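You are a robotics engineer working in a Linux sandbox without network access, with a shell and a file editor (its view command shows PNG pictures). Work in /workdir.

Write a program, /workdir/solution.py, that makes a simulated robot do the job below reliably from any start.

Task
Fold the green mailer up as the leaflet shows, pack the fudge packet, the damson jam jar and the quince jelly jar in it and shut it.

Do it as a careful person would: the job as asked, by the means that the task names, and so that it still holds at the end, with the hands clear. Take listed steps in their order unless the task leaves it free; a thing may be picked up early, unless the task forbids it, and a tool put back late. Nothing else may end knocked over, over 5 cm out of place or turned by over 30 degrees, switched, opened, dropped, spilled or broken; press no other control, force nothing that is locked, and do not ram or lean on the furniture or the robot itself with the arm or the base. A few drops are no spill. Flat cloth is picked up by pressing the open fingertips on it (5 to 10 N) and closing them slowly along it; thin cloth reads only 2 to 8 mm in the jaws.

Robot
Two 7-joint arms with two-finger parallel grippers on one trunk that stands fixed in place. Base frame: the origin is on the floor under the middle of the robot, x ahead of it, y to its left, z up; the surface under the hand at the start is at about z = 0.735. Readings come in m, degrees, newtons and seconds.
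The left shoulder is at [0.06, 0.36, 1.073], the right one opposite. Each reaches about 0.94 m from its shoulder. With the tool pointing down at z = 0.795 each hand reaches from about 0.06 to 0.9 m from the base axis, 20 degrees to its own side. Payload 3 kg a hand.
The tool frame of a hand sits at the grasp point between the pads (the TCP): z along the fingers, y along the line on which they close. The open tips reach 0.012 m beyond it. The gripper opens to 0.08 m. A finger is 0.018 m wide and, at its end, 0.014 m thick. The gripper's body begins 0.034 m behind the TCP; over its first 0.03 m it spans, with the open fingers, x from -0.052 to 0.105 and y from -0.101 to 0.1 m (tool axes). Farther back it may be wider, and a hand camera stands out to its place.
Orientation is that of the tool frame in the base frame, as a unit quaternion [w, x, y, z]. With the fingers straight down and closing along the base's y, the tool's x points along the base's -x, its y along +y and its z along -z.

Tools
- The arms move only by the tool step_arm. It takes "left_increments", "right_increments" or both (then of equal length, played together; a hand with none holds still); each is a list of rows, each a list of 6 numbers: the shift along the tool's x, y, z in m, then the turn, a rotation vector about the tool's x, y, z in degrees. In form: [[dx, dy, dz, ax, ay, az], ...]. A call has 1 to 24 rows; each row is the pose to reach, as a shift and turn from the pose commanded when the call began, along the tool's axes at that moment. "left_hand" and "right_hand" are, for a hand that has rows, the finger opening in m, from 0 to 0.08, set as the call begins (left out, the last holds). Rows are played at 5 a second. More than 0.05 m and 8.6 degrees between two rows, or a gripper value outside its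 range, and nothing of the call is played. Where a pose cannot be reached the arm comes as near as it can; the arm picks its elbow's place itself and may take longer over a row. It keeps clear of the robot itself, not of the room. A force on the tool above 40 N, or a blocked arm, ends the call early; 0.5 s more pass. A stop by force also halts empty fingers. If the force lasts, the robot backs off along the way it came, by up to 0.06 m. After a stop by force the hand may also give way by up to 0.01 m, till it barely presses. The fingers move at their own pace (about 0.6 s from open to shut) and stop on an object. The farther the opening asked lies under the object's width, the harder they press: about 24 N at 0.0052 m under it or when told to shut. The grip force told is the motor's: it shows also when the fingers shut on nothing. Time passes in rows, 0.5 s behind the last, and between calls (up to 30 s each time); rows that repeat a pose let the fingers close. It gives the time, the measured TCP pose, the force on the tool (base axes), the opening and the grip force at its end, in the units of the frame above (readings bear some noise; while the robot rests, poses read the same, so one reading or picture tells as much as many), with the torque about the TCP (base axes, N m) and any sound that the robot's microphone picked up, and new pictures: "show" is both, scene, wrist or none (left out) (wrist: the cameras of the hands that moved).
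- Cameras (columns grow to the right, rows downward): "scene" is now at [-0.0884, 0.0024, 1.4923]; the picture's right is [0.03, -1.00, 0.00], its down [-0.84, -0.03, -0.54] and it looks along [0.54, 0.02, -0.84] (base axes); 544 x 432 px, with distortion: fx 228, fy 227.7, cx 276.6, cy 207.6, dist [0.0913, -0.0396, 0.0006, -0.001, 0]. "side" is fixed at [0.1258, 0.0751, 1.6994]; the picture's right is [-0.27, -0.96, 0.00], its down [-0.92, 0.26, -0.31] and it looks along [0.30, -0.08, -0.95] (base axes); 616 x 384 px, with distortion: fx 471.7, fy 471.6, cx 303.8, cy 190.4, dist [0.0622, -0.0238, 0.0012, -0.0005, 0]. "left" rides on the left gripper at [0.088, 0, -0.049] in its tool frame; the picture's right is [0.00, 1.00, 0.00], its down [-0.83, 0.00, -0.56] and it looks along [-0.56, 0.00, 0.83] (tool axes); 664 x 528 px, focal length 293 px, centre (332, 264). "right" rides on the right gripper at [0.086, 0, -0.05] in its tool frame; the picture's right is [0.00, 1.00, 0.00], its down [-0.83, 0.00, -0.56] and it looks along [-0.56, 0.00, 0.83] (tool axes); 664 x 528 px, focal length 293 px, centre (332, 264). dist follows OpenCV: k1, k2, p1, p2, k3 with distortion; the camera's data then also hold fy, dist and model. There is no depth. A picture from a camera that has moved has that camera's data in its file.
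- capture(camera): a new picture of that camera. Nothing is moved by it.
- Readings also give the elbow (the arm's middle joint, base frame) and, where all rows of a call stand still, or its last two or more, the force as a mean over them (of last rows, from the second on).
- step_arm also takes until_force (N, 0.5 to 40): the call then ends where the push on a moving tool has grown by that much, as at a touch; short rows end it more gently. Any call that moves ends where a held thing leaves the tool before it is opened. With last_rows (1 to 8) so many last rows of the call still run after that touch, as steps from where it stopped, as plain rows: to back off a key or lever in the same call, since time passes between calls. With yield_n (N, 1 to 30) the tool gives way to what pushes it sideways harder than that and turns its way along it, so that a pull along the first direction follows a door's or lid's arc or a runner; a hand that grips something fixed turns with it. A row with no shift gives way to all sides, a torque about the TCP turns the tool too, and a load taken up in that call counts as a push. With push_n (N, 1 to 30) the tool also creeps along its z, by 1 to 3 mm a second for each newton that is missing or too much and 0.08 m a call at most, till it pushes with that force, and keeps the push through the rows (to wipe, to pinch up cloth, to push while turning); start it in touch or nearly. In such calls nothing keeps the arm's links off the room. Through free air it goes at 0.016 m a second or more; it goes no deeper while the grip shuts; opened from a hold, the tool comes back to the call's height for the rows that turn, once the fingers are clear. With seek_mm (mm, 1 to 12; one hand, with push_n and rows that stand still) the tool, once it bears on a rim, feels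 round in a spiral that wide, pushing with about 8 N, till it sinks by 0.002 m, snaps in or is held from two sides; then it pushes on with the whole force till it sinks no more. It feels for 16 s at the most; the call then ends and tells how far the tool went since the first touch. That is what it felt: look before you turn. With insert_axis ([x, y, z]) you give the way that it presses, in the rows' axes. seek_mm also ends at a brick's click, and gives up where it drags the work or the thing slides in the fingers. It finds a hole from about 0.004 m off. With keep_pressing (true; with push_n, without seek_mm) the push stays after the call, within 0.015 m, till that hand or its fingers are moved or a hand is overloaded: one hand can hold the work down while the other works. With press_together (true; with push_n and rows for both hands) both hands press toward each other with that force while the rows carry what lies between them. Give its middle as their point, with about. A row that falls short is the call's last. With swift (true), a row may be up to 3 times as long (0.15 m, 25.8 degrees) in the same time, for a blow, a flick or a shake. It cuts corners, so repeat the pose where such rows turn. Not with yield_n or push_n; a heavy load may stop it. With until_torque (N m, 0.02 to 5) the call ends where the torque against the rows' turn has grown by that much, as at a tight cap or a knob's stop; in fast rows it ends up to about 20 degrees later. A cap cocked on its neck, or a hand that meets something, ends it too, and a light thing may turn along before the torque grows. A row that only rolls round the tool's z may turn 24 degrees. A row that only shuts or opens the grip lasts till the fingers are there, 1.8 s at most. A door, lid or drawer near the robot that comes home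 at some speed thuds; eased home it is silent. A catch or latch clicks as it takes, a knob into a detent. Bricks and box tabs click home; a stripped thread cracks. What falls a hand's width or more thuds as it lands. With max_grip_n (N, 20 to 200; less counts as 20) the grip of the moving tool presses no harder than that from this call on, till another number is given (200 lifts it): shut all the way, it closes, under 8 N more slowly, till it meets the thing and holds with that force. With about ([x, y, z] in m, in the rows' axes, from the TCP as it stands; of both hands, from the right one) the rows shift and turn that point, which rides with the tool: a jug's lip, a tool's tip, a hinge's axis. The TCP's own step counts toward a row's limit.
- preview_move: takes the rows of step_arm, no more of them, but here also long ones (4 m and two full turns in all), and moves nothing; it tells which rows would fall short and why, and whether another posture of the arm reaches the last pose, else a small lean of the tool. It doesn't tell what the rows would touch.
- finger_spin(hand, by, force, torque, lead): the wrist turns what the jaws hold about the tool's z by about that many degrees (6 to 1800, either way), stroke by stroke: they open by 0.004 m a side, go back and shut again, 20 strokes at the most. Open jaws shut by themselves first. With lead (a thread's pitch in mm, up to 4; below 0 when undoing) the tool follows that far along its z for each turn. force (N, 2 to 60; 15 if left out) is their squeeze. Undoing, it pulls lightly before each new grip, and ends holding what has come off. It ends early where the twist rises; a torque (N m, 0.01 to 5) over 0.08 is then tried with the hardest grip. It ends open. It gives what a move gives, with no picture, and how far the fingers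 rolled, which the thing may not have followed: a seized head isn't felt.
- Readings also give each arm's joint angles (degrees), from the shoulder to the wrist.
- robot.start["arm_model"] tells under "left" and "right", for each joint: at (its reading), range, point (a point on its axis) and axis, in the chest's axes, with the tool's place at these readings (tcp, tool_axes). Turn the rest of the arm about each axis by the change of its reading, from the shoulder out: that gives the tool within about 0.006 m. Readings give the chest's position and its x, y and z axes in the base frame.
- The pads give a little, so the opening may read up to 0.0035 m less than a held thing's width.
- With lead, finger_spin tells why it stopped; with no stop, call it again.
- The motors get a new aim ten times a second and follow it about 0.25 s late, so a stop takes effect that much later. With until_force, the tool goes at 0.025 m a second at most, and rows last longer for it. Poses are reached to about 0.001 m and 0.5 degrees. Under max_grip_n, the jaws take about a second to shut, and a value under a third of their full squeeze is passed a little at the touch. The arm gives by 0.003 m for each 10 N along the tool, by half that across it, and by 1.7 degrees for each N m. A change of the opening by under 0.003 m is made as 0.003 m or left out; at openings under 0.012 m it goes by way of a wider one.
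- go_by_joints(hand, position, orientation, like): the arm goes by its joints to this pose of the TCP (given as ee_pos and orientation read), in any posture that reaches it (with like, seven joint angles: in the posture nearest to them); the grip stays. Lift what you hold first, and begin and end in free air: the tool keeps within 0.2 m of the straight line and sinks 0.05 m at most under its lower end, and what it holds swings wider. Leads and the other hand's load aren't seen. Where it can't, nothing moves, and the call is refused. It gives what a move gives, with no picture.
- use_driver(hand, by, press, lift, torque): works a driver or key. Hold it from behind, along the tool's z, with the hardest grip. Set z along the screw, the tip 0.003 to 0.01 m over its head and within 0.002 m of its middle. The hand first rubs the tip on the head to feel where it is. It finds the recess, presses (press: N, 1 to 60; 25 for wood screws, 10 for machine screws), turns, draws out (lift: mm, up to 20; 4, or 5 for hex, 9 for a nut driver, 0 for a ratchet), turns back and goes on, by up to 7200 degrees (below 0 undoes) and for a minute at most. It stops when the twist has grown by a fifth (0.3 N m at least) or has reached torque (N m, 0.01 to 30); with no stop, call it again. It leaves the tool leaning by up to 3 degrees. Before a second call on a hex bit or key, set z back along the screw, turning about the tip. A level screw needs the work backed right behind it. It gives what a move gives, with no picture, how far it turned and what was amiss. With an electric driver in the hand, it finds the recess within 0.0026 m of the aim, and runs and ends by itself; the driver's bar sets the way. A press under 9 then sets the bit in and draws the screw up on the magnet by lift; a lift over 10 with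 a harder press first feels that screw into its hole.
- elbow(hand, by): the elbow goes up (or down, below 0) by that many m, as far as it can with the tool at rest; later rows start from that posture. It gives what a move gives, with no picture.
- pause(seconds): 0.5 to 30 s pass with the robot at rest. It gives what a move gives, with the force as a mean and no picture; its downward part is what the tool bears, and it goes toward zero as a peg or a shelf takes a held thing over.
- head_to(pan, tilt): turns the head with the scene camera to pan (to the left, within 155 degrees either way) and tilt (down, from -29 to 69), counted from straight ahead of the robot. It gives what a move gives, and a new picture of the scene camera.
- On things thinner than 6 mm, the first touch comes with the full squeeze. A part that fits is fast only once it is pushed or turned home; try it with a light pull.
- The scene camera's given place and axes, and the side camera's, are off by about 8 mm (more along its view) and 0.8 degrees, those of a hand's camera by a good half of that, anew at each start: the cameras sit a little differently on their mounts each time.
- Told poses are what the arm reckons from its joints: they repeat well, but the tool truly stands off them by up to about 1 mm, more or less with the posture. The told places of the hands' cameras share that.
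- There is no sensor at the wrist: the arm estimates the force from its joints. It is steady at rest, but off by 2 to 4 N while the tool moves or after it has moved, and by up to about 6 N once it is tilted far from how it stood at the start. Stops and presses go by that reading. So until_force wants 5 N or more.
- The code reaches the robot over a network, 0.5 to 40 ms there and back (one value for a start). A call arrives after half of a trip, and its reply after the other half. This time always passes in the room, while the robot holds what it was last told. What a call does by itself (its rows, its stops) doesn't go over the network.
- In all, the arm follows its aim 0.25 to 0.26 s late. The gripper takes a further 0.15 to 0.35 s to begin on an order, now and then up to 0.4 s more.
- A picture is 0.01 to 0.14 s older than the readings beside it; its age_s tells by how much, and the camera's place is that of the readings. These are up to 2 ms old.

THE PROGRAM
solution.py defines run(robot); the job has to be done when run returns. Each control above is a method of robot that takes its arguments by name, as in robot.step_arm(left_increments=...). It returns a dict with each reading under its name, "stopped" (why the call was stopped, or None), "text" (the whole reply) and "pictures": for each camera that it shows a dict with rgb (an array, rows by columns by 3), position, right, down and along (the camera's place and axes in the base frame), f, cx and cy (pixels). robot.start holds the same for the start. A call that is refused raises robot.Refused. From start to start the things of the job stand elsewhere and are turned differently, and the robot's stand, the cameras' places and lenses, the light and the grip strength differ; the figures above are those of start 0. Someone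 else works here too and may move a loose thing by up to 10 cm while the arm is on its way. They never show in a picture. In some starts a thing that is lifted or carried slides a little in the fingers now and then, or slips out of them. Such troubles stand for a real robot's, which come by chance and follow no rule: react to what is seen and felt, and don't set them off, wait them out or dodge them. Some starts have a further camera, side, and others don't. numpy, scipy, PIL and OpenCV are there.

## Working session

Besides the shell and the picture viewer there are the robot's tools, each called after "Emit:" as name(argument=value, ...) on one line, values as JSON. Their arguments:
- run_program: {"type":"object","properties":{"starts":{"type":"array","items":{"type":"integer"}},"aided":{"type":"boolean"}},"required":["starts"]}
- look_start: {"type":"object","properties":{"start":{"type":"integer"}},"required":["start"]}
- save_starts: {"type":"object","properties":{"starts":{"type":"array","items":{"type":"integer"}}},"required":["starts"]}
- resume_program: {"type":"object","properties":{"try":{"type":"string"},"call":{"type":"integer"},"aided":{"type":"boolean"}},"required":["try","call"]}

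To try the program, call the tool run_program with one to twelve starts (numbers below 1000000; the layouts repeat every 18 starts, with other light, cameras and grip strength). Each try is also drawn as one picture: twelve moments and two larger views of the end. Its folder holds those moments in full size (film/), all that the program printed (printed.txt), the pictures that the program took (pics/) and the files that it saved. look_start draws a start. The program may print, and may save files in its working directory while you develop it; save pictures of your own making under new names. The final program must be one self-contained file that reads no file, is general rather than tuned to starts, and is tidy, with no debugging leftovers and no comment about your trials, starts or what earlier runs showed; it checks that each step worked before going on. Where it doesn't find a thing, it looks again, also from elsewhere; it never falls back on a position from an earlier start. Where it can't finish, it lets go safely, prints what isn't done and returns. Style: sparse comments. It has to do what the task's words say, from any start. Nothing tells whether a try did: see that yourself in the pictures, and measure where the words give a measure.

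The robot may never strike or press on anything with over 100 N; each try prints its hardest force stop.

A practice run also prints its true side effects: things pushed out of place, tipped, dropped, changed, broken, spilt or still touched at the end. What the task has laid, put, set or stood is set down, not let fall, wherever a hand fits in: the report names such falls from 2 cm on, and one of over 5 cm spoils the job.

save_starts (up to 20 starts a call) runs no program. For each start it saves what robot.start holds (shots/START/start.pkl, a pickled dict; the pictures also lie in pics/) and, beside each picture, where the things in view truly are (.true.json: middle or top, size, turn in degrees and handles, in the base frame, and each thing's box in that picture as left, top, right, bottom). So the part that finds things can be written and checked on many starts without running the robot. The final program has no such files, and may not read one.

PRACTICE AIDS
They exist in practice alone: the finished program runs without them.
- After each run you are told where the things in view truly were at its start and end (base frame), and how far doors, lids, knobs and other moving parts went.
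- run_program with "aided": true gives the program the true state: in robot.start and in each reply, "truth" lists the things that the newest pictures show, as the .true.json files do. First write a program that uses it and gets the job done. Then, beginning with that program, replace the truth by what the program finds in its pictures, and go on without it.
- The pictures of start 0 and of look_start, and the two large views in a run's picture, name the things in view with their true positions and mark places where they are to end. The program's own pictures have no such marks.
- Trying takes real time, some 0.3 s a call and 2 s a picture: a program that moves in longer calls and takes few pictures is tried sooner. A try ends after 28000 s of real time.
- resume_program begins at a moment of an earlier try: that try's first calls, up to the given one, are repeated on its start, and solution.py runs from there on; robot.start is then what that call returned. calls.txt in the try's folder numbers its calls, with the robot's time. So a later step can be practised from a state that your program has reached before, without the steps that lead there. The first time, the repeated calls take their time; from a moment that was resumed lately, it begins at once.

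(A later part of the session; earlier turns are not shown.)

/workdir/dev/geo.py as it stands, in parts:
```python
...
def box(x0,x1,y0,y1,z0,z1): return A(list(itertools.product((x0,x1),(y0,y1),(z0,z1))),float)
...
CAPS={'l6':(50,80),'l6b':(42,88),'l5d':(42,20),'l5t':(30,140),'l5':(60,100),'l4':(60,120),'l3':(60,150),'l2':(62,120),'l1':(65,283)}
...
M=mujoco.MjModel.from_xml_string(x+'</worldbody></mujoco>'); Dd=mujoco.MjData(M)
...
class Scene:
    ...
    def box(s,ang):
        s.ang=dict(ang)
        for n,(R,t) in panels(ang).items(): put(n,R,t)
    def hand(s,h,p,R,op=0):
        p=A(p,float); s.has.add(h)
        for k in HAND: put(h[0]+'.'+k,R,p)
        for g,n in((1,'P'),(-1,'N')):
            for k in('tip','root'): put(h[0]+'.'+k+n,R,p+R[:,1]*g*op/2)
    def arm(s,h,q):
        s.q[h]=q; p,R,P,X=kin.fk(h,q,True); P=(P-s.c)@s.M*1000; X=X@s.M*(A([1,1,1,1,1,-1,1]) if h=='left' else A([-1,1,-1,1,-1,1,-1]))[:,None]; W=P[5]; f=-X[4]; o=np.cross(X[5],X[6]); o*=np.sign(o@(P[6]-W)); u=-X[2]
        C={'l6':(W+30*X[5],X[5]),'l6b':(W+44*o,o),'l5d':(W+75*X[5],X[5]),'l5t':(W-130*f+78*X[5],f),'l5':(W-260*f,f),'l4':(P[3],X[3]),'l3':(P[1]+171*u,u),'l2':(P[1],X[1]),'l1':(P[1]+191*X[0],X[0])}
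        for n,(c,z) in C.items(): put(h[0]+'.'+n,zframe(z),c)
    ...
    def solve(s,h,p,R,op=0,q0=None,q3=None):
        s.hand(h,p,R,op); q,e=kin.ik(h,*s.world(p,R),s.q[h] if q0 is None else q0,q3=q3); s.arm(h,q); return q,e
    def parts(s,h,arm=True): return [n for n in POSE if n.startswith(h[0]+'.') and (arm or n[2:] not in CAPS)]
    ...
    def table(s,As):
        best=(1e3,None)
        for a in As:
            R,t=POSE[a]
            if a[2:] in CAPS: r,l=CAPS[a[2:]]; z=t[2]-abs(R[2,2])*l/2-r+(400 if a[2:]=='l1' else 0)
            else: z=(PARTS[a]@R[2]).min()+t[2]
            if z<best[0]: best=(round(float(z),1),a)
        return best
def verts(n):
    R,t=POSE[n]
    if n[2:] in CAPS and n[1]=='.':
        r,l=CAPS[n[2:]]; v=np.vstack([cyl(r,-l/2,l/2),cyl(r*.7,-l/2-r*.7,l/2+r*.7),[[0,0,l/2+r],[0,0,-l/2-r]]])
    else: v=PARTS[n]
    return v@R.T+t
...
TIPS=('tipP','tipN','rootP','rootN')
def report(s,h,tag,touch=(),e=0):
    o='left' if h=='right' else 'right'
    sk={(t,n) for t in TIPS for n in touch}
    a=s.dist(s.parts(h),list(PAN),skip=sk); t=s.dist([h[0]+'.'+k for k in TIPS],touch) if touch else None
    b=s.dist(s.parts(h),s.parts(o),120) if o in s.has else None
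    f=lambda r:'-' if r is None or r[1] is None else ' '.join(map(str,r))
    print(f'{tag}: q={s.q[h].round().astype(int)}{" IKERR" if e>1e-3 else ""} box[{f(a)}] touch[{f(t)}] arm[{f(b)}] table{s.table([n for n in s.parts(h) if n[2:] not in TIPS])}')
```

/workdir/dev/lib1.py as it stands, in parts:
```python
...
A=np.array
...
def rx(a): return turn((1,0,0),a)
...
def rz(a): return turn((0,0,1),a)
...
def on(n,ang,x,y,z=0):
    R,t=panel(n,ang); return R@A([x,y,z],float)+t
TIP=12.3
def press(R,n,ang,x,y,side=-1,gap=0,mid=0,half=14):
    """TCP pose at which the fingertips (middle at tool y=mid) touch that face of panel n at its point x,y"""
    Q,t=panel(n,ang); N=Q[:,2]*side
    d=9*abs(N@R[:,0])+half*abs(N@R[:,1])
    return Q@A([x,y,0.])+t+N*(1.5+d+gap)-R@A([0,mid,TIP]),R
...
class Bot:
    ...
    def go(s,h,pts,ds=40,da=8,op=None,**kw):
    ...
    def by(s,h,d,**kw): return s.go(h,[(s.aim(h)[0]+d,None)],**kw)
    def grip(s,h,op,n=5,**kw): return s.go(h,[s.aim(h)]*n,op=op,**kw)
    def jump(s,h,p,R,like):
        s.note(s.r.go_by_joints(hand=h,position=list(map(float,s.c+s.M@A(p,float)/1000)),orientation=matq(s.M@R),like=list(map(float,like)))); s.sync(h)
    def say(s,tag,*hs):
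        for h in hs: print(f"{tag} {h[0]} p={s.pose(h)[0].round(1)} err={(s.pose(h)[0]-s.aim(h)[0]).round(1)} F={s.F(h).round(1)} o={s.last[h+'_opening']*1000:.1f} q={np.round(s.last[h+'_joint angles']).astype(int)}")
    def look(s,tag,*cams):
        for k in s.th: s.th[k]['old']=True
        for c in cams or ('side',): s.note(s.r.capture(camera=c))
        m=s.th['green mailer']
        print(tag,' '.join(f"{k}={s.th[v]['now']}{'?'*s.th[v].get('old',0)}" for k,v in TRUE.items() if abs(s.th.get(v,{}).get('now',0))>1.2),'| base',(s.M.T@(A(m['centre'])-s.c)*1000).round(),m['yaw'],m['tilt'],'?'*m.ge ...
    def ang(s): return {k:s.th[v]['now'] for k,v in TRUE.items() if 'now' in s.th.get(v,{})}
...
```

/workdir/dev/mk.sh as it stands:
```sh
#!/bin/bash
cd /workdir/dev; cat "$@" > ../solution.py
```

Emit:
resume_program(try="022_start13", call=71, aided=true)

```text
start 13: the program ran to its end; ended at 130 s after 26 calls; force stops 0; side effects: treat box front is still touched; picture: runs/024_start13/film.png
truly, at the start (base frame, m): green mailer middle [0.506, -0.042, 0.736], turned 88.0 degrees; fudge packet middle [0.384, -0.267, 0.744], turned -131.0 degrees; green mailer inside top [0.502, -0.042, 0.738], turned 88.0 degrees; damson jam jar middle [0.414, 0.221, 0.755], turned -154.0 degrees; quince jelly jar middle [0.655, 0.285, 0.755], turned -75.0 degrees; green mailer left wall top middle [0.5, -0.2, 0.736], turned to -0.0 degrees (shut 90.0, open 0.0); green mailer left outer wall middle [0.501, -0.165, 0.736], turned to -0.0 degrees (shut 90.0, open 0.0); green mailer left inner wall middle [0.499, -0.234, 0.736], turned to -0.0 degrees (shut 90.0, open 0.0); green mailer left front ear middle [0.581, -0.154, 0.736], turned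 to -0.0 degrees (shut 90.0, open 0.0); green mailer right inner wall middle [0.513, 0.149, 0.736], turned to -0.0 degrees (shut 90.0, open 0.0); green mailer left back ear middle [0.423, -0.148, 0.736], turned to 0.0 degrees (shut 90.0, open 0.0); green mailer right wall top middle [0.512, 0.115, 0.736], turned to -0.0 degrees (shut 90.0, open 0.0); green mailer front wall middle [0.586, -0.045, 0.736], turned to 0.0 degrees (shut 90.0, open 0.0); green mailer right outer wall middle [0.51, 0.08, 0.736], turned to -0.0 degrees (shut 90.0, open 0.0); green mailer back wall middle [0.425, -0.04, 0.736], turned to -0.0 degrees (shut 90.0, open 0.0); green mailer left lid wing middle [0.343, -0.139, 0.736], turned to 0.0 degrees (shut 90.0, open 0.0)
truly, at the end (base frame, m): green mailer middle [0.507, -0.045, 0.774], turned 87.0 degrees; fudge packet middle [0.384, -0.267, 0.744], turned -131.0 degrees; green mailer inside top [0.503, -0.045, 0.775], turned 87.0 degrees; damson jam jar middle [0.414, 0.221, 0.755], turned -154.0 degrees; quince jelly jar middle [0.655, 0.285, 0.755], turned -75.0 degrees; green mailer right front ear middle [0.571, 0.061, 0.81], turned to -0.9 degrees (shut 90.0, open 0.0); green mailer front wall middle [0.566, -0.048, 0.811], turned to 62.4 degrees (shut 90.0, open 0.0); green mailer left inner wall middle [0.498, -0.236, 0.774], turned to -0.0 degrees (shut 90.0, open 0.0); green mailer left wall top middle [0.5, -0.202, 0.774], turned to -0.0 degrees (shut 90.0, open 0.0); green mailer right outer wall middle [0.514, 0.077, 0.774], turned to 0.2 degrees (shut 90.0, open 0.0); green mailer left front ear middle [0.543, -0.144, 0.816], turned to 62.2 degrees (shut 90.0, open 0.0); green mailer left outer wall middle [0.501, -0.167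, 0.774], turned to 0.0 degrees (shut 90.0, open 0.0); green mailer right wall top middle [0.515, 0.112, 0.775], turned to -0.0 degrees (shut 90.0, open 0.0); green mailer right inner wall middle [0.517, 0.146, 0.775], turned to -0.0 degrees (shut 90.0, open 0.0); green mailer right back ear middle [0.435, 0.068, 0.763], turned to 0.2 degrees (shut 90.0, open 0.0); green mailer left back ear middle [0.424, -0.15, 0.762], turned to 0.0 degrees (shut 90.0, open 0.0)
truly, parts that move: green mailer left wall top turns from 90 (shut) to 0 (open) degrees: -0 at the start, -0 to -0 on the way, -0 at the end; green mailer left outer wall turns from 90 (shut) to 0 (open) degrees: -0 at the start, -0 to -0 on the way, 0 at the end; green mailer left inner wall turns from 90 (shut) to 0 (open) degrees: -0 at the start, -0 to -0 on the way, -0 at the end; green mailer left front ear turns from 90 (shut) to 0 (open) degrees: -0 at the start, -17.3 to 122.3 on the way, 62.2 at the end; green mailer right inner wall turns from 90 (shut) to 0 (open) degrees: -0 at the start, -0 to -0 on the way, -0 at the end; green mailer left back ear turns from 90 (shut) to 0 (open) degrees: 0 at the start, 0 to 0 on the way, 0 at the end; green mailer right wall top turns from 90 (shut) to 0 (open) degrees: -0 at the start, -0 to -0 on the way, -0 at the end; green mailer front wall turns from 90 (shut) to 0 (open) degrees: 0 at the start, 0 to 71.1 on the way, 62.4 at the end
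grasp l p=[ 64.9 -63.7  44.3] err=[-0.1 -0.   3.3] F=[0.6 2.2 9.1] o=2.9 q=[-22  66  57 101 -35  51 -45]
grasped front=70.3 | base [1. 1. 2.] 87.0 0 
back r p=[-125.2  -68.9   42.1] err=[1.5 0.2 3.3] F=[-1.   9.7 12.1] o=0.0 q=[-27  45  42 117 -13  43 -64]
ear back front=69.0 feL=-17.3 | base [-2. -4.  2.] 90.0 0 
rel front=70.3 feL=-5.6 | base [0. 0. 2.] 87.0 0 
in r p=[-86.2 -30.3  53.3] err=[-0.3 -1.4  0.6] F=[-3.   0.  -0.3] o=0.0 q=[-26  42  45 123 -13  40 -59]
ear in front=69.9 feL=122.3 | base [1. 1. 2.] 87.0 0 
rel front=70.0 feL=62.3 | base [1. 0. 2.] 87.0 0 
  MSG the right forearm leant on something, up to 31 N
STOP stopped in row 9 (right hand): the arm was blocked (forearm on something outside); the commanded pose is now the measure
lifted front=62.4 feL=62.2 | base [-0.  1. 39.] 87.0 8 
x l p=[ 63.9 -62.6  89.5] err=[-1.1  1.   0.5] F=[1.  1.1 1.6] o=2.9 q=[-25  62  60 103 -32  53 -44]
x r p=[-202.7  -35.2  105.3] err=[0. 0. 0.] F=[-0.1 -1.1  0.8] o=0.0 q=[ -64   40   64  141  -22   24 -123]
```

```bash
cd /workdir/dev; python3 - <<'E'
from geo import *
s=Scene(0,0,0); s.arm('right',[-64,40,64,141,-22,24,-123])
for n in s.parts('right'):
    if n[2:] in CAPS: v=verts(n); print(n,v.min(0).round(),v.max(0).round())
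E
tail -4 ../runs/024_start13/calls.txt
```

```text
r.l6 [ 384. -421.  231.] [ 501. -256.  359.]
r.l6b [ 410. -405.  240.] [ 576. -303.  333.]
r.l5d [ 388. -349.  271.] [ 474. -251.  358.]
r.l5t [ 326. -427.  333.] [ 435. -299.  500.]
r.l5 [ 277. -578.  385.] [ 426. -414.  580.]
r.l4 [ 163. -642.  464.] [ 293. -428.  650.]
r.l3 [  30. -561.  352.] [ 186. -357.  586.]
r.l2 [ -52. -444.  276.] [ 172. -276.  400.]
r.l1 [  -5. -425.  -60.] [ 125. -295.  353.]
94 126.7 s step_arm
95 129.8 s step_arm
96 129.8 s capture
97 129.9 s capture
```

View /workdir/runs/024_start13/film.png

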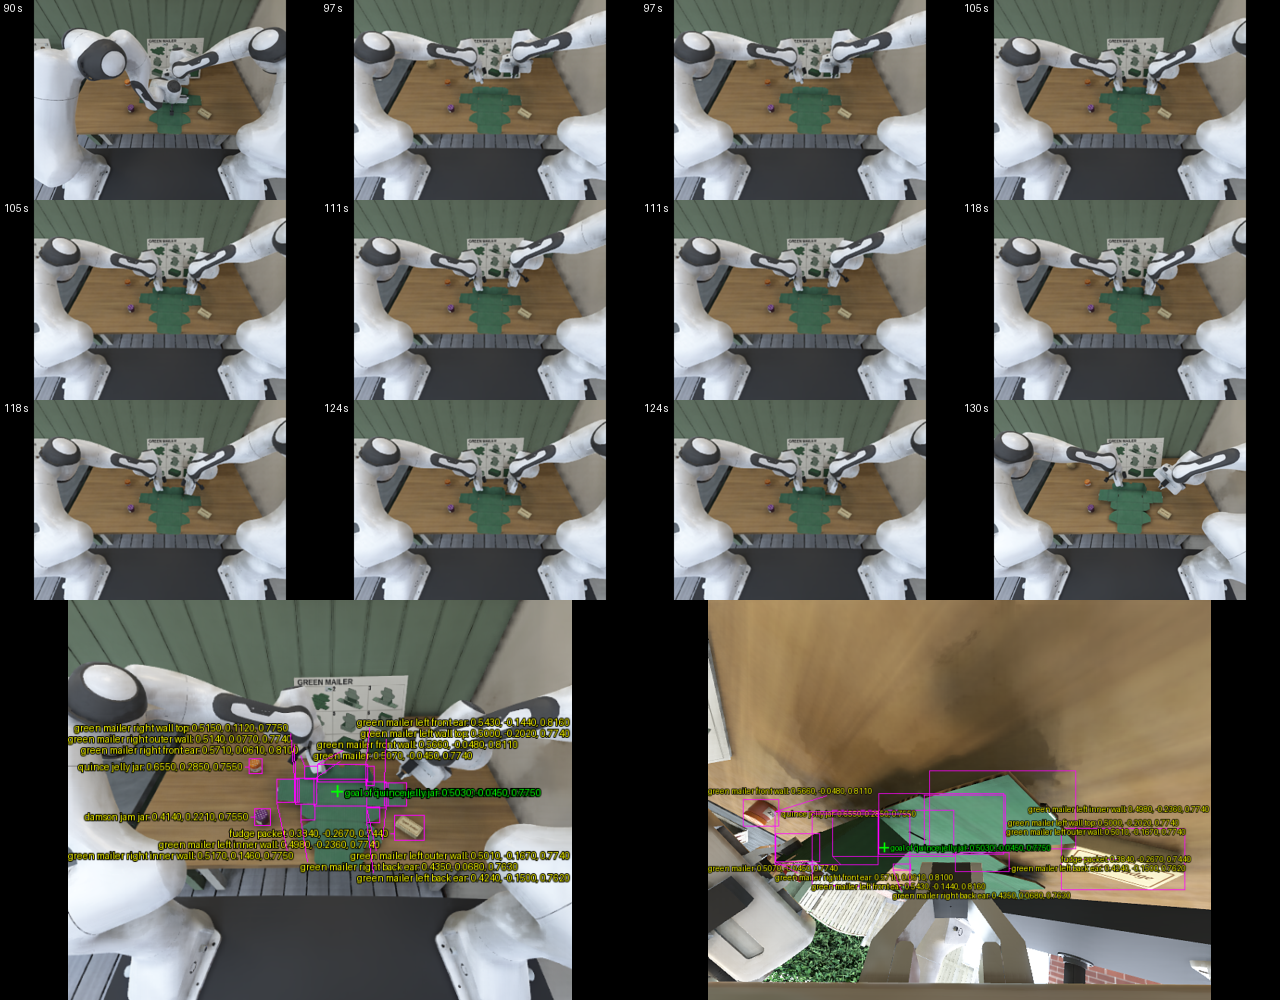

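```bash
cd /workdir/dev; python3 - <<'E'
s=open('geo.py').read()
s=s.replace(""" table{s.table([n for n in s.parts(h) if n[2:] not in TIPS])}')""",""" table{s.table([n for n in s.parts(h) if n[2:] not in TIPS])} side {max(abs((s.c+verts(h[0]+'.'+k)@s.M.T/1000)[:,1]).max() for k in('l4','l5','l6','l7')):.2f}')""")
open('geo.py','w').write(s)
E
cat > t2.py <<'E'
from geo import *
s=Scene(.508,-.045,87); ang={'front':71,'feL':70}; s.box(ang)
def wall(a,x,lean,h=45):
    R=rx(90-a)@hand(0,0,lean); return on('front',{'front':a},x,-49-h),R
q,e=s.solve('left',*wall(71,65,20),3,q0=[-22,66,57,101,-35,51,-45]); report(s,'left','grasp',['front'],e)
for q3 in(0,20):
  q0=[10,46,q3,104,-22,33,-137]
  for o,t,l in ((20,5,40),(40,10,40),(60,12,35),(90,15,20),(90,30,10),(90,45,5)):
    ang.update(outL=o,topL=t,inL=t,feL=max(70,o)); s.box(ang); R=hand(270,180,l)
    q,e=s.solve('right',*press(R,'inL',ang,-197,5),0,q0=q0,q3=q3 if o==20 else None); q0=q; report(s,'right',f'side{o},{t}',['inL'],e)
E
python3 t2.py
```

```text
grasp: q=[-23  66  57 102 -35  50 -45] box[5.7 l.rootP feR] touch[0.0 l.tipP front] arm[-] table(35.2, 'l.body') side 0.51
side20,5: q=[   6   24    0  140   79   40 -209] IKERR box[17.3 r.body inL] touch[-10.2 r.rootN inL] arm[-] table(2.6, 'r.body') side 0.46
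side40,10: q=[ -56   35   61  147   38   16 -209] IKERR box[24.1 r.body inL] touch[0.0 r.tipN inL] arm[-] table(42.3, 'r.body') side 0.61
side60,12: q=[ -51   28   64  147   38   15 -205] box[30.4 r.body inL] touch[0.0 r.tipN inL] arm[-] table(77.9, 'r.body') side 0.56
side90,15: q=[ -18   17   43  143   23   16 -176] box[31.6 r.tipP topL] touch[0.0 r.tipN inL] arm[69.7 r.body l.body] table(117.2, 'r.body') side 0.46
side90,30: q=[   2   18   25  139    3   20 -154] box[25.6 r.tipP topL] touch[0.0 r.tipN inL] arm[30.7 r.body l.body] table(122.3, 'r.body') side 0.43
side90,45: q=[  11   21   18  136   -6   21 -144] box[21.4 r.tipP topL] touch[0.0 r.tipP inL] arm[13.2 r.body l.body] table(109.5, 'r.body') side 0.41
side20,5: q=[ -14   25   20  140   73   33 -209] IKERR box[17.3 r.body inL] touch[-10.2 r.rootN inL] arm[-] table(2.6, 'r.body') side 0.50
side40,10: q=[ -58   38   63  147   31   14 -209] box[24.1 r.body inL] touch[0.0 r.tipN inL] arm[-] table(42.3, 'r.body') side 0.62
side60,12: q=[ -53   30   65  148   33   14 -201] box[30.4 r.body inL] touch[0.0 r.tipN inL] arm[-] table(77.9, 'r.body') side 0.57
side90,15: q=[ -19   17   44  143   21   16 -175] box[31.6 r.tipP topL] touch[0.0 r.tipN inL] arm[69.7 r.body l.body] table(117.2, 'r.body') side 0.47
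side90,30: q=[   1   18   26  139    2   20 -153] box[25.6 r.tipP topL] touch[0.0 r.tipN inL] arm[30.7 r.body l.body] table(122.3, 'r.body') side 0.43
side90,45: q=[  10   22   19  136   -7   21 -143] box[21.4 r.tipP topL] touch[0.0 r.tipP inL] arm[13.2 r.body l.body] table(109.5, 'r.body') side 0.41
```

```bash
cd /workdir/dev; sed -i 's/hand(270,180,l)/hand(90,180,l)/; s/104,-22,33,-137\]/140,70,33,-30]/; s/for q3 in(0,20)/for q3 in(10,)/' t2.py; python3 t2.py
cat > e10.py <<'E'
def run(robot):
    b=Bot(robot); b.c=A([.508,-.045,.735]); b.M=rz(87)
    def wall(a,x=65,lean=20,h=45,up=0):
        R=rx(90-a)@hand(0,0,lean); return on('front',{'front':a},x,-49-h)+[0,0,up],R
    def tip(R,x,y,z): return A([x,y,z])-R@A([0,0,TIP]),R
    R=hand(90,180,35)
    b.jump('right',*tip(R,-240,0,110),[-5,25,10,140,75,35,-35]); b.say('j','right')
    b.go('right',[tip(R,-240,0,30),tip(R,-215,0,28)],ds=15); b.say('under','right'); b.look('under','right')
    b.go('left',[wall(71,up=-4)],ds=5); b.say('down','left'); b.look('down','right')
    def side(o,t,l,x=-200): return press(hand(90,180,l),'inL',dict(outL=o,topL=t,inL=t),x,0)
    for P in ([side(25,8,35,-208),side(40,12,35,-204)],[side(50,13,35),side(60,14,35)],[side(70,14,30),side(80,15,25),side(90,15,20)],[side(90,22,15),side(90,30,10)],[side(90,38,8),side(90,45,5,-197)]):
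        b.go('right',P,ds=4,da=3); b.say('s','right'); b.look('  ','right')
E
./mk.sh lib1.py e10.py
```

```text
grasp: q=[-23  66  57 102 -35  50 -45] box[5.7 l.rootP feR] touch[0.0 l.tipP front] arm[-] table(35.2, 'l.body') side 0.51
side20,5: q=[ -4  24  10 140  76  37 -63] box[17.3 r.body inL] touch[-10.2 r.rootP inL] arm[-] table(2.6, 'r.body') side 0.48
side40,10: q=[ -2  17  11 142  74  37 -56] box[24.1 r.body inL] touch[0.0 r.tipP inL] arm[-] table(42.3, 'r.body') side 0.47
side60,12: q=[  3  13  13 143  70  32 -45] box[30.4 r.body inL] touch[0.0 r.tipP inL] arm[-] table(77.9, 'r.body') side 0.45
side90,15: q=[ 16  13  12 141  44  21 -10] box[31.6 r.tipN topL] touch[0.0 r.tipP inL] arm[69.7 r.body l.body] table(117.2, 'r.body') side 0.41
side90,30: q=[ 26  16   4 139  21  21  13] box[25.6 r.tipN topL] touch[0.0 r.tipP inL] arm[30.7 r.body l.body] table(122.3, 'r.body') side 0.39
side90,45: q=[ 32  20  -1 136  12  21  23] box[21.4 r.tipN topL] touch[0.0 r.tipN inL] arm[13.2 r.body l.body] table(109.5, 'r.body') side 0.37
```

Emit:
resume_program(try="024_start13", call=94, aided=true)

```text
start 13: the program ran to its end; ended at 149 s after 15 calls; force stops 0; side effects: treat box front is still touched; treat box left inner is still touched; picture: runs/025_start13/film.png
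truly, at the start (base frame, m): green mailer middle [0.506, -0.042, 0.736], turned 88.0 degrees; fudge packet middle [0.384, -0.267, 0.744], turned -131.0 degrees; green mailer inside top [0.502, -0.042, 0.738], turned 88.0 degrees; damson jam jar middle [0.414, 0.221, 0.755], turned -154.0 degrees; quince jelly jar middle [0.655, 0.285, 0.755], turned -75.0 degrees; green mailer left wall top middle [0.5, -0.2, 0.736], turned to -0.0 degrees (shut 90.0, open 0.0); green mailer left outer wall middle [0.501, -0.165, 0.736], turned to -0.0 degrees (shut 90.0, open 0.0); green mailer left inner wall middle [0.499, -0.234, 0.736], turned to -0.0 degrees (shut 90.0, open 0.0); green mailer left front ear middle [0.581, -0.154, 0.736], turned to -0.0 degrees (shut 90.0, open 0.0); green mailer right inner wall middle [0.513, 0.149, 0.736], turned to -0.0 degrees (shut 90.0, open 0.0); green mailer left back ear middle [0.423, -0.148, 0.736], turned to 0.0 degrees (shut 90.0, open 0.0); green mailer right wall top middle [0.512, 0.115, 0.736], turned to -0.0 degrees (shut 90.0, open 0.0); green mailer front wall middle [0.586, -0.045, 0.736], turned to 0.0 degrees (shut 90.0, open 0.0); green mailer right outer wall middle [0.51, 0.08, 0.736], turned to -0.0 degrees (shut 90.0, open 0.0); green mailer back wall middle [0.425, -0.04, 0.736], turned to -0.0 degrees (shut 90.0, open 0.0); green mailer left lid wing middle [0.343, -0.139, 0.736], turned to 0.0 degrees (shut 90.0, open 0.0)
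truly, at the end (base frame, m): green mailer middle [0.507, -0.044, 0.736], turned 86.0 degrees; fudge packet middle [0.384, -0.267, 0.744], turned -131.0 degrees; green mailer inside top [0.503, -0.043, 0.738], turned 86.0 degrees; damson jam jar middle [0.414, 0.221, 0.755], turned -154.0 degrees; quince jelly jar middle [0.655, 0.285, 0.755], turned -75.0 degrees; green mailer left inner wall middle [0.504, -0.098, 0.806], turned to 22.4 degrees (shut 90.0, open 0.0); green mailer left wall top middle [0.501, -0.132, 0.801], turned to 61.9 degrees (shut 90.0, open 0.0); green mailer right front ear middle [0.575, 0.061, 0.765], turned to -0.9 degrees (shut 90.0, open 0.0); green mailer front wall middle [0.567, -0.048, 0.766], turned to 70.0 degrees (shut 90.0, open 0.0); green mailer left outer wall middle [0.501, -0.134, 0.768], turned to 89.5 degrees (shut 90.0, open 0.0); green mailer left front ear middle [0.54, -0.134, 0.772], turned to 89.2 degrees (shut 90.0, open 0.0); green mailer right outer wall middle [0.516, 0.079, 0.737], turned to 0.2 degrees (shut 90.0, open 0.0); green mailer right wall top middle [0.519, 0.113, 0.737], turned to -0.0 degrees (shut 90.0, open 0.0); green mailer back wall middle [0.427, -0.038, 0.736], turned to -0.0 degrees (shut 90.0, open 0.0); green mailer left back ear middle [0.421, -0.146, 0.737], turned to 1.4 degrees (shut 90.0, open 0.0); green mailer right inner wall middle [0.521, 0.147, 0.737], turned to -0.0 degrees (shut 90.0, open 0.0)
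truly, parts that move: green mailer left wall top turns from 90 (shut) to 0 (open) degrees: -0 at the start, -0 to 61.9 on the way, 61.9 at the end; green mailer left outer wall turns from 90 (shut) to 0 (open) degrees: -0 at the start, -9.4 to 92.5 on the way, 89.5 at the end; green mailer left inner wall turns from 90 (shut) to 0 (open) degrees: -0 at the start, -0 to 23 on the way, 22.4 at the end; green mailer left front ear turns from 90 (shut) to 0 (open) degrees: -0 at the start, -17.3 to 122.3 on the way, 89.2 at the end; green mailer right inner wall turns from 90 (shut) to 0 (open) degrees: -0 at the start, -0 to -0 on the way, -0 at the end; green mailer left back ear turns from 90 (shut) to 0 (open) degrees: 0 at the start, 0 to 1.4 on the way, 1.4 at the end; green mailer right wall top turns from 90 (shut) to 0 (open) degrees: -0 at the start, -0 to -0 on the way, -0 at the end; green mailer front wall turns from 90 (shut) to 0 (open) degrees: 0 at the start, 0 to 71.1 on the way, 70 at the end
j r p=[-247.3    0.5  119.5] err=[0. 0. 0.] F=[ 0.1 -1.6  0.6] o=0.0 q=[ -8   9   9 145  59  40 -48]
under r p=[-2.245e+02  1.000e-01  3.810e+01] err=[-2.5  0.1  0. ] F=[-6.1  2.   0.9] o=0.0 q=[ -7  24  13 140  70  32 -59]
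under front=63.3 feL=62.2 outL=-9.4 topL=17.9 inL=22.3 | base [ 9. -3. 33.] 87.0 10 
down l p=[ 64.5 -65.3  44.2] err=[-0.5 -1.7  4.2] F=[ 5.8  1.  10. ] o=2.9 q=[-23  67  57 101 -35  50 -46]
down front=70.0 feL=62.2 beL=1.4 outL=6.7 topL=11.6 inL=15.5 | base [3. 1. 2.] 86.0 0 
s r p=[-183.    -0.4   90.6] err=[ 0.1 -0.4  0.9] F=[-0.1 -0.7 -0.4] o=0.0 q=[ -4  16  15 143  68  33 -49]
   front=70.0 feL=62.2 beL=1.4 outL=36.2 topL=13.4 inL=16.7 | base [2. 1. 1.] 86.0 0 
s r p=[-145.4   -0.6  112.1] err=[ 0.5 -0.6  0.5] F=[-1.2 -1.2  0.4] o=0.0 q=[ -1  13  17 142  68  32 -43]
   front=69.9 feL=75.6 beL=1.4 outL=59.4 topL=12.0 inL=15.1 | base [2. 1. 2.] 86.0 0 
s r p=[-82.5  -0.4 123.1] err=[ 0.2 -0.4  1.1] F=[-2.9 -0.5 -0.4] o=0.0 q=[ 13  13  14 140  41  22  -9]
   front=70.0 feL=90.2 beL=1.4 outL=90.5 topL=12.1 inL=14.7 | base [2. 1. 1.] 86.0 0 
s r p=[-58.6   0.3 108.6] err=[-0.   0.3  0.9] F=[-1.6  0.3  1.4] o=0.0 q=[ 24  16   5 138  19  22  15]
   front=70.0 feL=96.6 beL=1.4 outL=92.5 topL=30.0 inL=23.0 | base [2. 1. 1.] 86.0 0 
s r p=[-50.6  -0.7  85.5] err=[ 0.1 -0.7  1.1] F=[-0.4 -0.7  1.8] o=0.0 q=[ 31  21   0 135  11  22  24]
   front=70.0 feL=89.2 beL=1.4 outL=89.5 topL=61.9 inL=22.4 | base [1. 1. 1.] 86.0 0
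```

```bash
cd /workdir/dev; tail -1 ../runs/025_start13/calls.txt; cat > e10.py <<'E'
def run(robot):
    b=Bot(robot); b.c=A([.507,-.044,.735]); b.M=rz(86.5)
    def wall(a,x=65,lean=20,h=45,up=0):
        R=rx(90-a)@hand(0,0,lean); return on('front',{'front':a},x,-49-h)+[0,0,up],R
    R=hand(90)
    b.go('right',[([-68,0,87],R)],ds=8,op=52); b.look('open','right')
    for op,z in((52,50),(40,37),(28,27),(17,23),(11,23),(0,23)):
        b.go('right',[([min(-93.5+op/2,0) if op>11 else -87.3,0,z+TIP],R)]*3,ds=5,op=op); b.say('p','right'); b.look('  ','right')
    b.grip('right',30); b.look('let go','right')
    b.grip('right',0)
    for a in(76,82,88,92):
        b.go('left',[wall(a,up=-2)],ds=2,da=2); b.say('w','left'); b.look('  ','right')
    b.grip('right',30); b.look('let go','right'); b.grip('left',50); b.look('let go','right')
    b.by('left',[0,0,80]); b.by('right',[0,0,80]); b.go('right',[([-40,-80,160],hand(90,270,20))]); b.look('end','right','left')
E
./mk.sh lib1.py e10.py
```

```text
109 148.8 s capture
```

Emit:
resume_program(try="025_start13", call=109, aided=true)

```text
start 13: the program ran to its end; ended at 175 s after 34 calls; force stops 0; side effects: treat box front is still touched; treat box left side is still touched; treat box left inner is still touched; picture: runs/026_start13/film.png
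truly, at the start (base frame, m): green mailer middle [0.506, -0.042, 0.736], turned 88.0 degrees; fudge packet middle [0.384, -0.267, 0.744], turned -131.0 degrees; green mailer inside top [0.502, -0.042, 0.738], turned 88.0 degrees; damson jam jar middle [0.414, 0.221, 0.755], turned -154.0 degrees; quince jelly jar middle [0.655, 0.285, 0.755], turned -75.0 degrees; green mailer left wall top middle [0.5, -0.2, 0.736], turned to -0.0 degrees (shut 90.0, open 0.0); green mailer left outer wall middle [0.501, -0.165, 0.736], turned to -0.0 degrees (shut 90.0, open 0.0); green mailer left inner wall middle [0.499, -0.234, 0.736], turned to -0.0 degrees (shut 90.0, open 0.0); green mailer left front ear middle [0.581, -0.154, 0.736], turned to -0.0 degrees (shut 90.0, open 0.0); green mailer right inner wall middle [0.513, 0.149, 0.736], turned to -0.0 degrees (shut 90.0, open 0.0); green mailer left back ear middle [0.423, -0.148, 0.736], turned to 0.0 degrees (shut 90.0, open 0.0); green mailer right wall top middle [0.512, 0.115, 0.736], turned to -0.0 degrees (shut 90.0, open 0.0); green mailer front wall middle [0.586, -0.045, 0.736], turned to 0.0 degrees (shut 90.0, open 0.0); green mailer right outer wall middle [0.51, 0.08, 0.736], turned to -0.0 degrees (shut 90.0, open 0.0); green mailer back wall middle [0.425, -0.04, 0.736], turned to -0.0 degrees (shut 90.0, open 0.0); green mailer left lid wing middle [0.343, -0.139, 0.736], turned to 0.0 degrees (shut 90.0, open 0.0)
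truly, at the end (base frame, m): green mailer middle [0.546, -0.036, 0.817], turned 113.0 degrees; fudge packet middle [0.384, -0.267, 0.744], turned -131.0 degrees; green mailer inside top [0.542, -0.037, 0.818], turned 113.0 degrees; damson jam jar middle [0.414, 0.221, 0.755], turned -154.0 degrees; quince jelly jar middle [0.655, 0.285, 0.755], turned -75.0 degrees; green mailer left wall top middle [0.569, -0.091, 0.909], turned to 63.4 degrees (shut 90.0, open 0.0); green mailer left inner wall middle [0.568, -0.088, 0.879], turned to 96.4 degrees (shut 90.0, open 0.0); green mailer left outer wall middle [0.575, -0.104, 0.879], turned to 88.5 degrees (shut 90.0, open 0.0); green mailer left front ear middle [0.598, -0.091, 0.876], turned to 89.3 degrees (shut 90.0, open 0.0); green mailer front wall middle [0.586, -0.007, 0.846], turned to 91.4 degrees (shut 90.0, open 0.0); green mailer right front ear middle [0.548, 0.087, 0.806], turned to -0.9 degrees (shut 90.0, open 0.0); green mailer left back ear middle [0.513, -0.16, 0.856], turned to 1.3 degrees (shut 90.0, open 0.0); green mailer right outer wall middle [0.502, 0.07, 0.773], turned to 0.8 degrees (shut 90.0, open 0.0); green mailer back wall middle [0.472, -0.067, 0.816], turned to -0.7 degrees (shut 90.0, open 0.0); green mailer right wall top middle [0.49, 0.1, 0.761], turned to 1.3 degrees (shut 90.0, open 0.0); green mailer right back ear middle [0.434, 0.027, 0.777], turned to 0.3 degrees (shut 90.0, open 0.0)
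truly, parts that move: green mailer left wall top turns from 90 (shut) to 0 (open) degrees: -0 at the start, -0 to 85.8 on the way, 63.4 at the end; green mailer left outer wall turns from 90 (shut) to 0 (open) degrees: -0 at the start, -9.4 to 92.5 on the way, 88.5 at the end; green mailer left inner wall turns from 90 (shut) to 0 (open) degrees: -0 at the start, -0 to 108.2 on the way, 96.4 at the end; green mailer left front ear turns from 90 (shut) to 0 (open) degrees: -0 at the start, -0 to 96.6 on the way, 89.3 at the end; green mailer right inner wall turns from 90 (shut) to 0 (open) degrees: -0 at the start, -0 to -0 on the way, -0 at the end; green mailer left back ear turns from 90 (shut) to 0 (open) degrees: 0 at the start, 0 to 1.4 on the way, 1.3 at the end; green mailer right wall top turns from 90 (shut) to 0 (open) degrees: -0 at the start, -0 to 1.3 on the way, 1.3 at the end; green mailer front wall turns from 90 (shut) to 0 (open) degrees: 0 at the start, 0 to 91.4 on the way, 91.4 at the end
4 outL=88.9 topL=65.6 inL=19.9 | base [0. 0. 1.] 86.0 0 
p r p=[-67.6   0.4  62. ] err=[-0.1  0.4 -0.3] F=[-1.7 -0.   1.5] o=51.8 q=[ 34  23  -4 135   4  22  29]
   front=70.0 feL=88.9 beL=1.4 outL=88.4 topL=85.8 inL=27.1 | base [0. 0. 1.] 86.0 0 
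p r p=[-73.7   0.7  49.3] err=[-0.2  0.7  0. ] F=[-0.6 -0.3  1.8] o=39.9 q=[ 33  25  -4 135   5  20  28]
   front=69.8 feL=90.8 beL=1.4 outL=89.0 topL=84.6 inL=51.0 | base [0. 0. 1.] 86.0 0 
p r p=[-79.4   0.3  38.7] err=[ 0.1  0.3 -0.6] F=[ 0.3 -1.   1.1] o=28.1 q=[ 32  26  -3 135   6  18  27]
   front=69.8 feL=88.8 beL=1.4 outL=88.5 topL=84.5 inL=71.8 | base [0. 0. 1.] 86.0 0 
STOP stopped in row 4 (right hand): the held thing left the tool; the commanded pose is now the measured one
p r p=[-86.6  -0.3  37.1] err=[0. 0. 0.] F=[ 0.5 -1.2  0.2] o=17.5 q=[ 32  26  -4 136   5  18  28]
   front=70.2 feL=89.1 beL=1.4 outL=89.2 topL=70.9 inL=100.9 | base [-1. -1.  2.] 87.0 0 
p r p=[-87.5  -0.2  35.4] err=[-0.2 -0.2  0.1] F=[-0.2 -0.6  0.1] o=9.8 q=[ 32  27  -4 136   5  18  27]
   front=70.6 feL=89.3 beL=1.4 outL=89.7 topL=71.6 inL=108.1 | base [ 0. -1.  2.] 87.0 0 
p r p=[-87.4  -0.3  35.4] err=[-0.1 -0.3  0.1] F=[-1.  -0.6  0.3] o=9.2 q=[ 32  27  -4 136   5  18  27]
   front=70.6 feL=89.5 beL=1.4 outL=90.0 topL=72.2 inL=108.0 | base [ 0. -1.  2.] 87.0 0 
let go front=70.7 feL=89.3 beL=1.4 outL=89.6 topL=71.9 inL=107.1 | base [ 0. -1.  2.] 87.0 0 
w l p=[ 65.1 -61.9  45. ] err=[ 0.1 -2.1  1.8] F=[-1.  -4.7  3.4] o=3.2 q=[-24  65  56 105 -38  45 -44]
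   front=71.6 feL=89.4 beL=1.4 outL=89.8 topL=72.2 inL=108.0 | base [1. 0. 2.] 87.0 0 
w l p=[ 66.4 -58.2  46.5] err=[ 1.4 -2.9  2.4] F=[ 1.5 -7.4  4.8] o=4.6 q=[-24  62  55 110 -42  38 -41]
   front=72.4 feL=89.3 beL=1.4 outL=89.6 topL=72.4 inL=107.8 | base [1. 2. 2.] 88.0 1 
w l p=[ 67.2 -54.5  47.5] err=[ 2.2 -3.9  3. ] F=[  2.8 -10.1   4.5] o=6.8 q=[-23  58  52 114 -47  30 -37]
   front=72.7 back=1.6 feL=89.3 beL=1.4 outL=89.6 topL=72.3 inL=107.9 | base [1. 4. 3.] 89.0 2 
w l p=[ 67.9 -51.9  47.5] err=[ 2.9 -4.4  3. ] F=[  4.1 -11.9   5.6] o=8.5 q=[-22  56  50 116 -51  25 -34]
   front=72.8 back=1.7 feL=89.3 beL=1.4 outL=89.6 topL=72.0 inL=108.2 | base [1. 5. 3.] 90.0 2 
let go front=91.4 feL=89.4 beL=1.4 outL=89.0 topL=65.7 inL=100.1 | base [-0.  1.  2.] 87.0 0 
let go front=87.5 feL=89.2 beL=1.3 outL=88.1 topL=65.8 inL=90.3 | base [-9. -1.  2.] 86.0 0 
end front=91.4 feL=89.3 beL=1.3 outL=88.5 topL=63.4 inL=96.4 wingL=1.3? topR=1.3 | base [ 10. -38.  82.] 113.0 21
```

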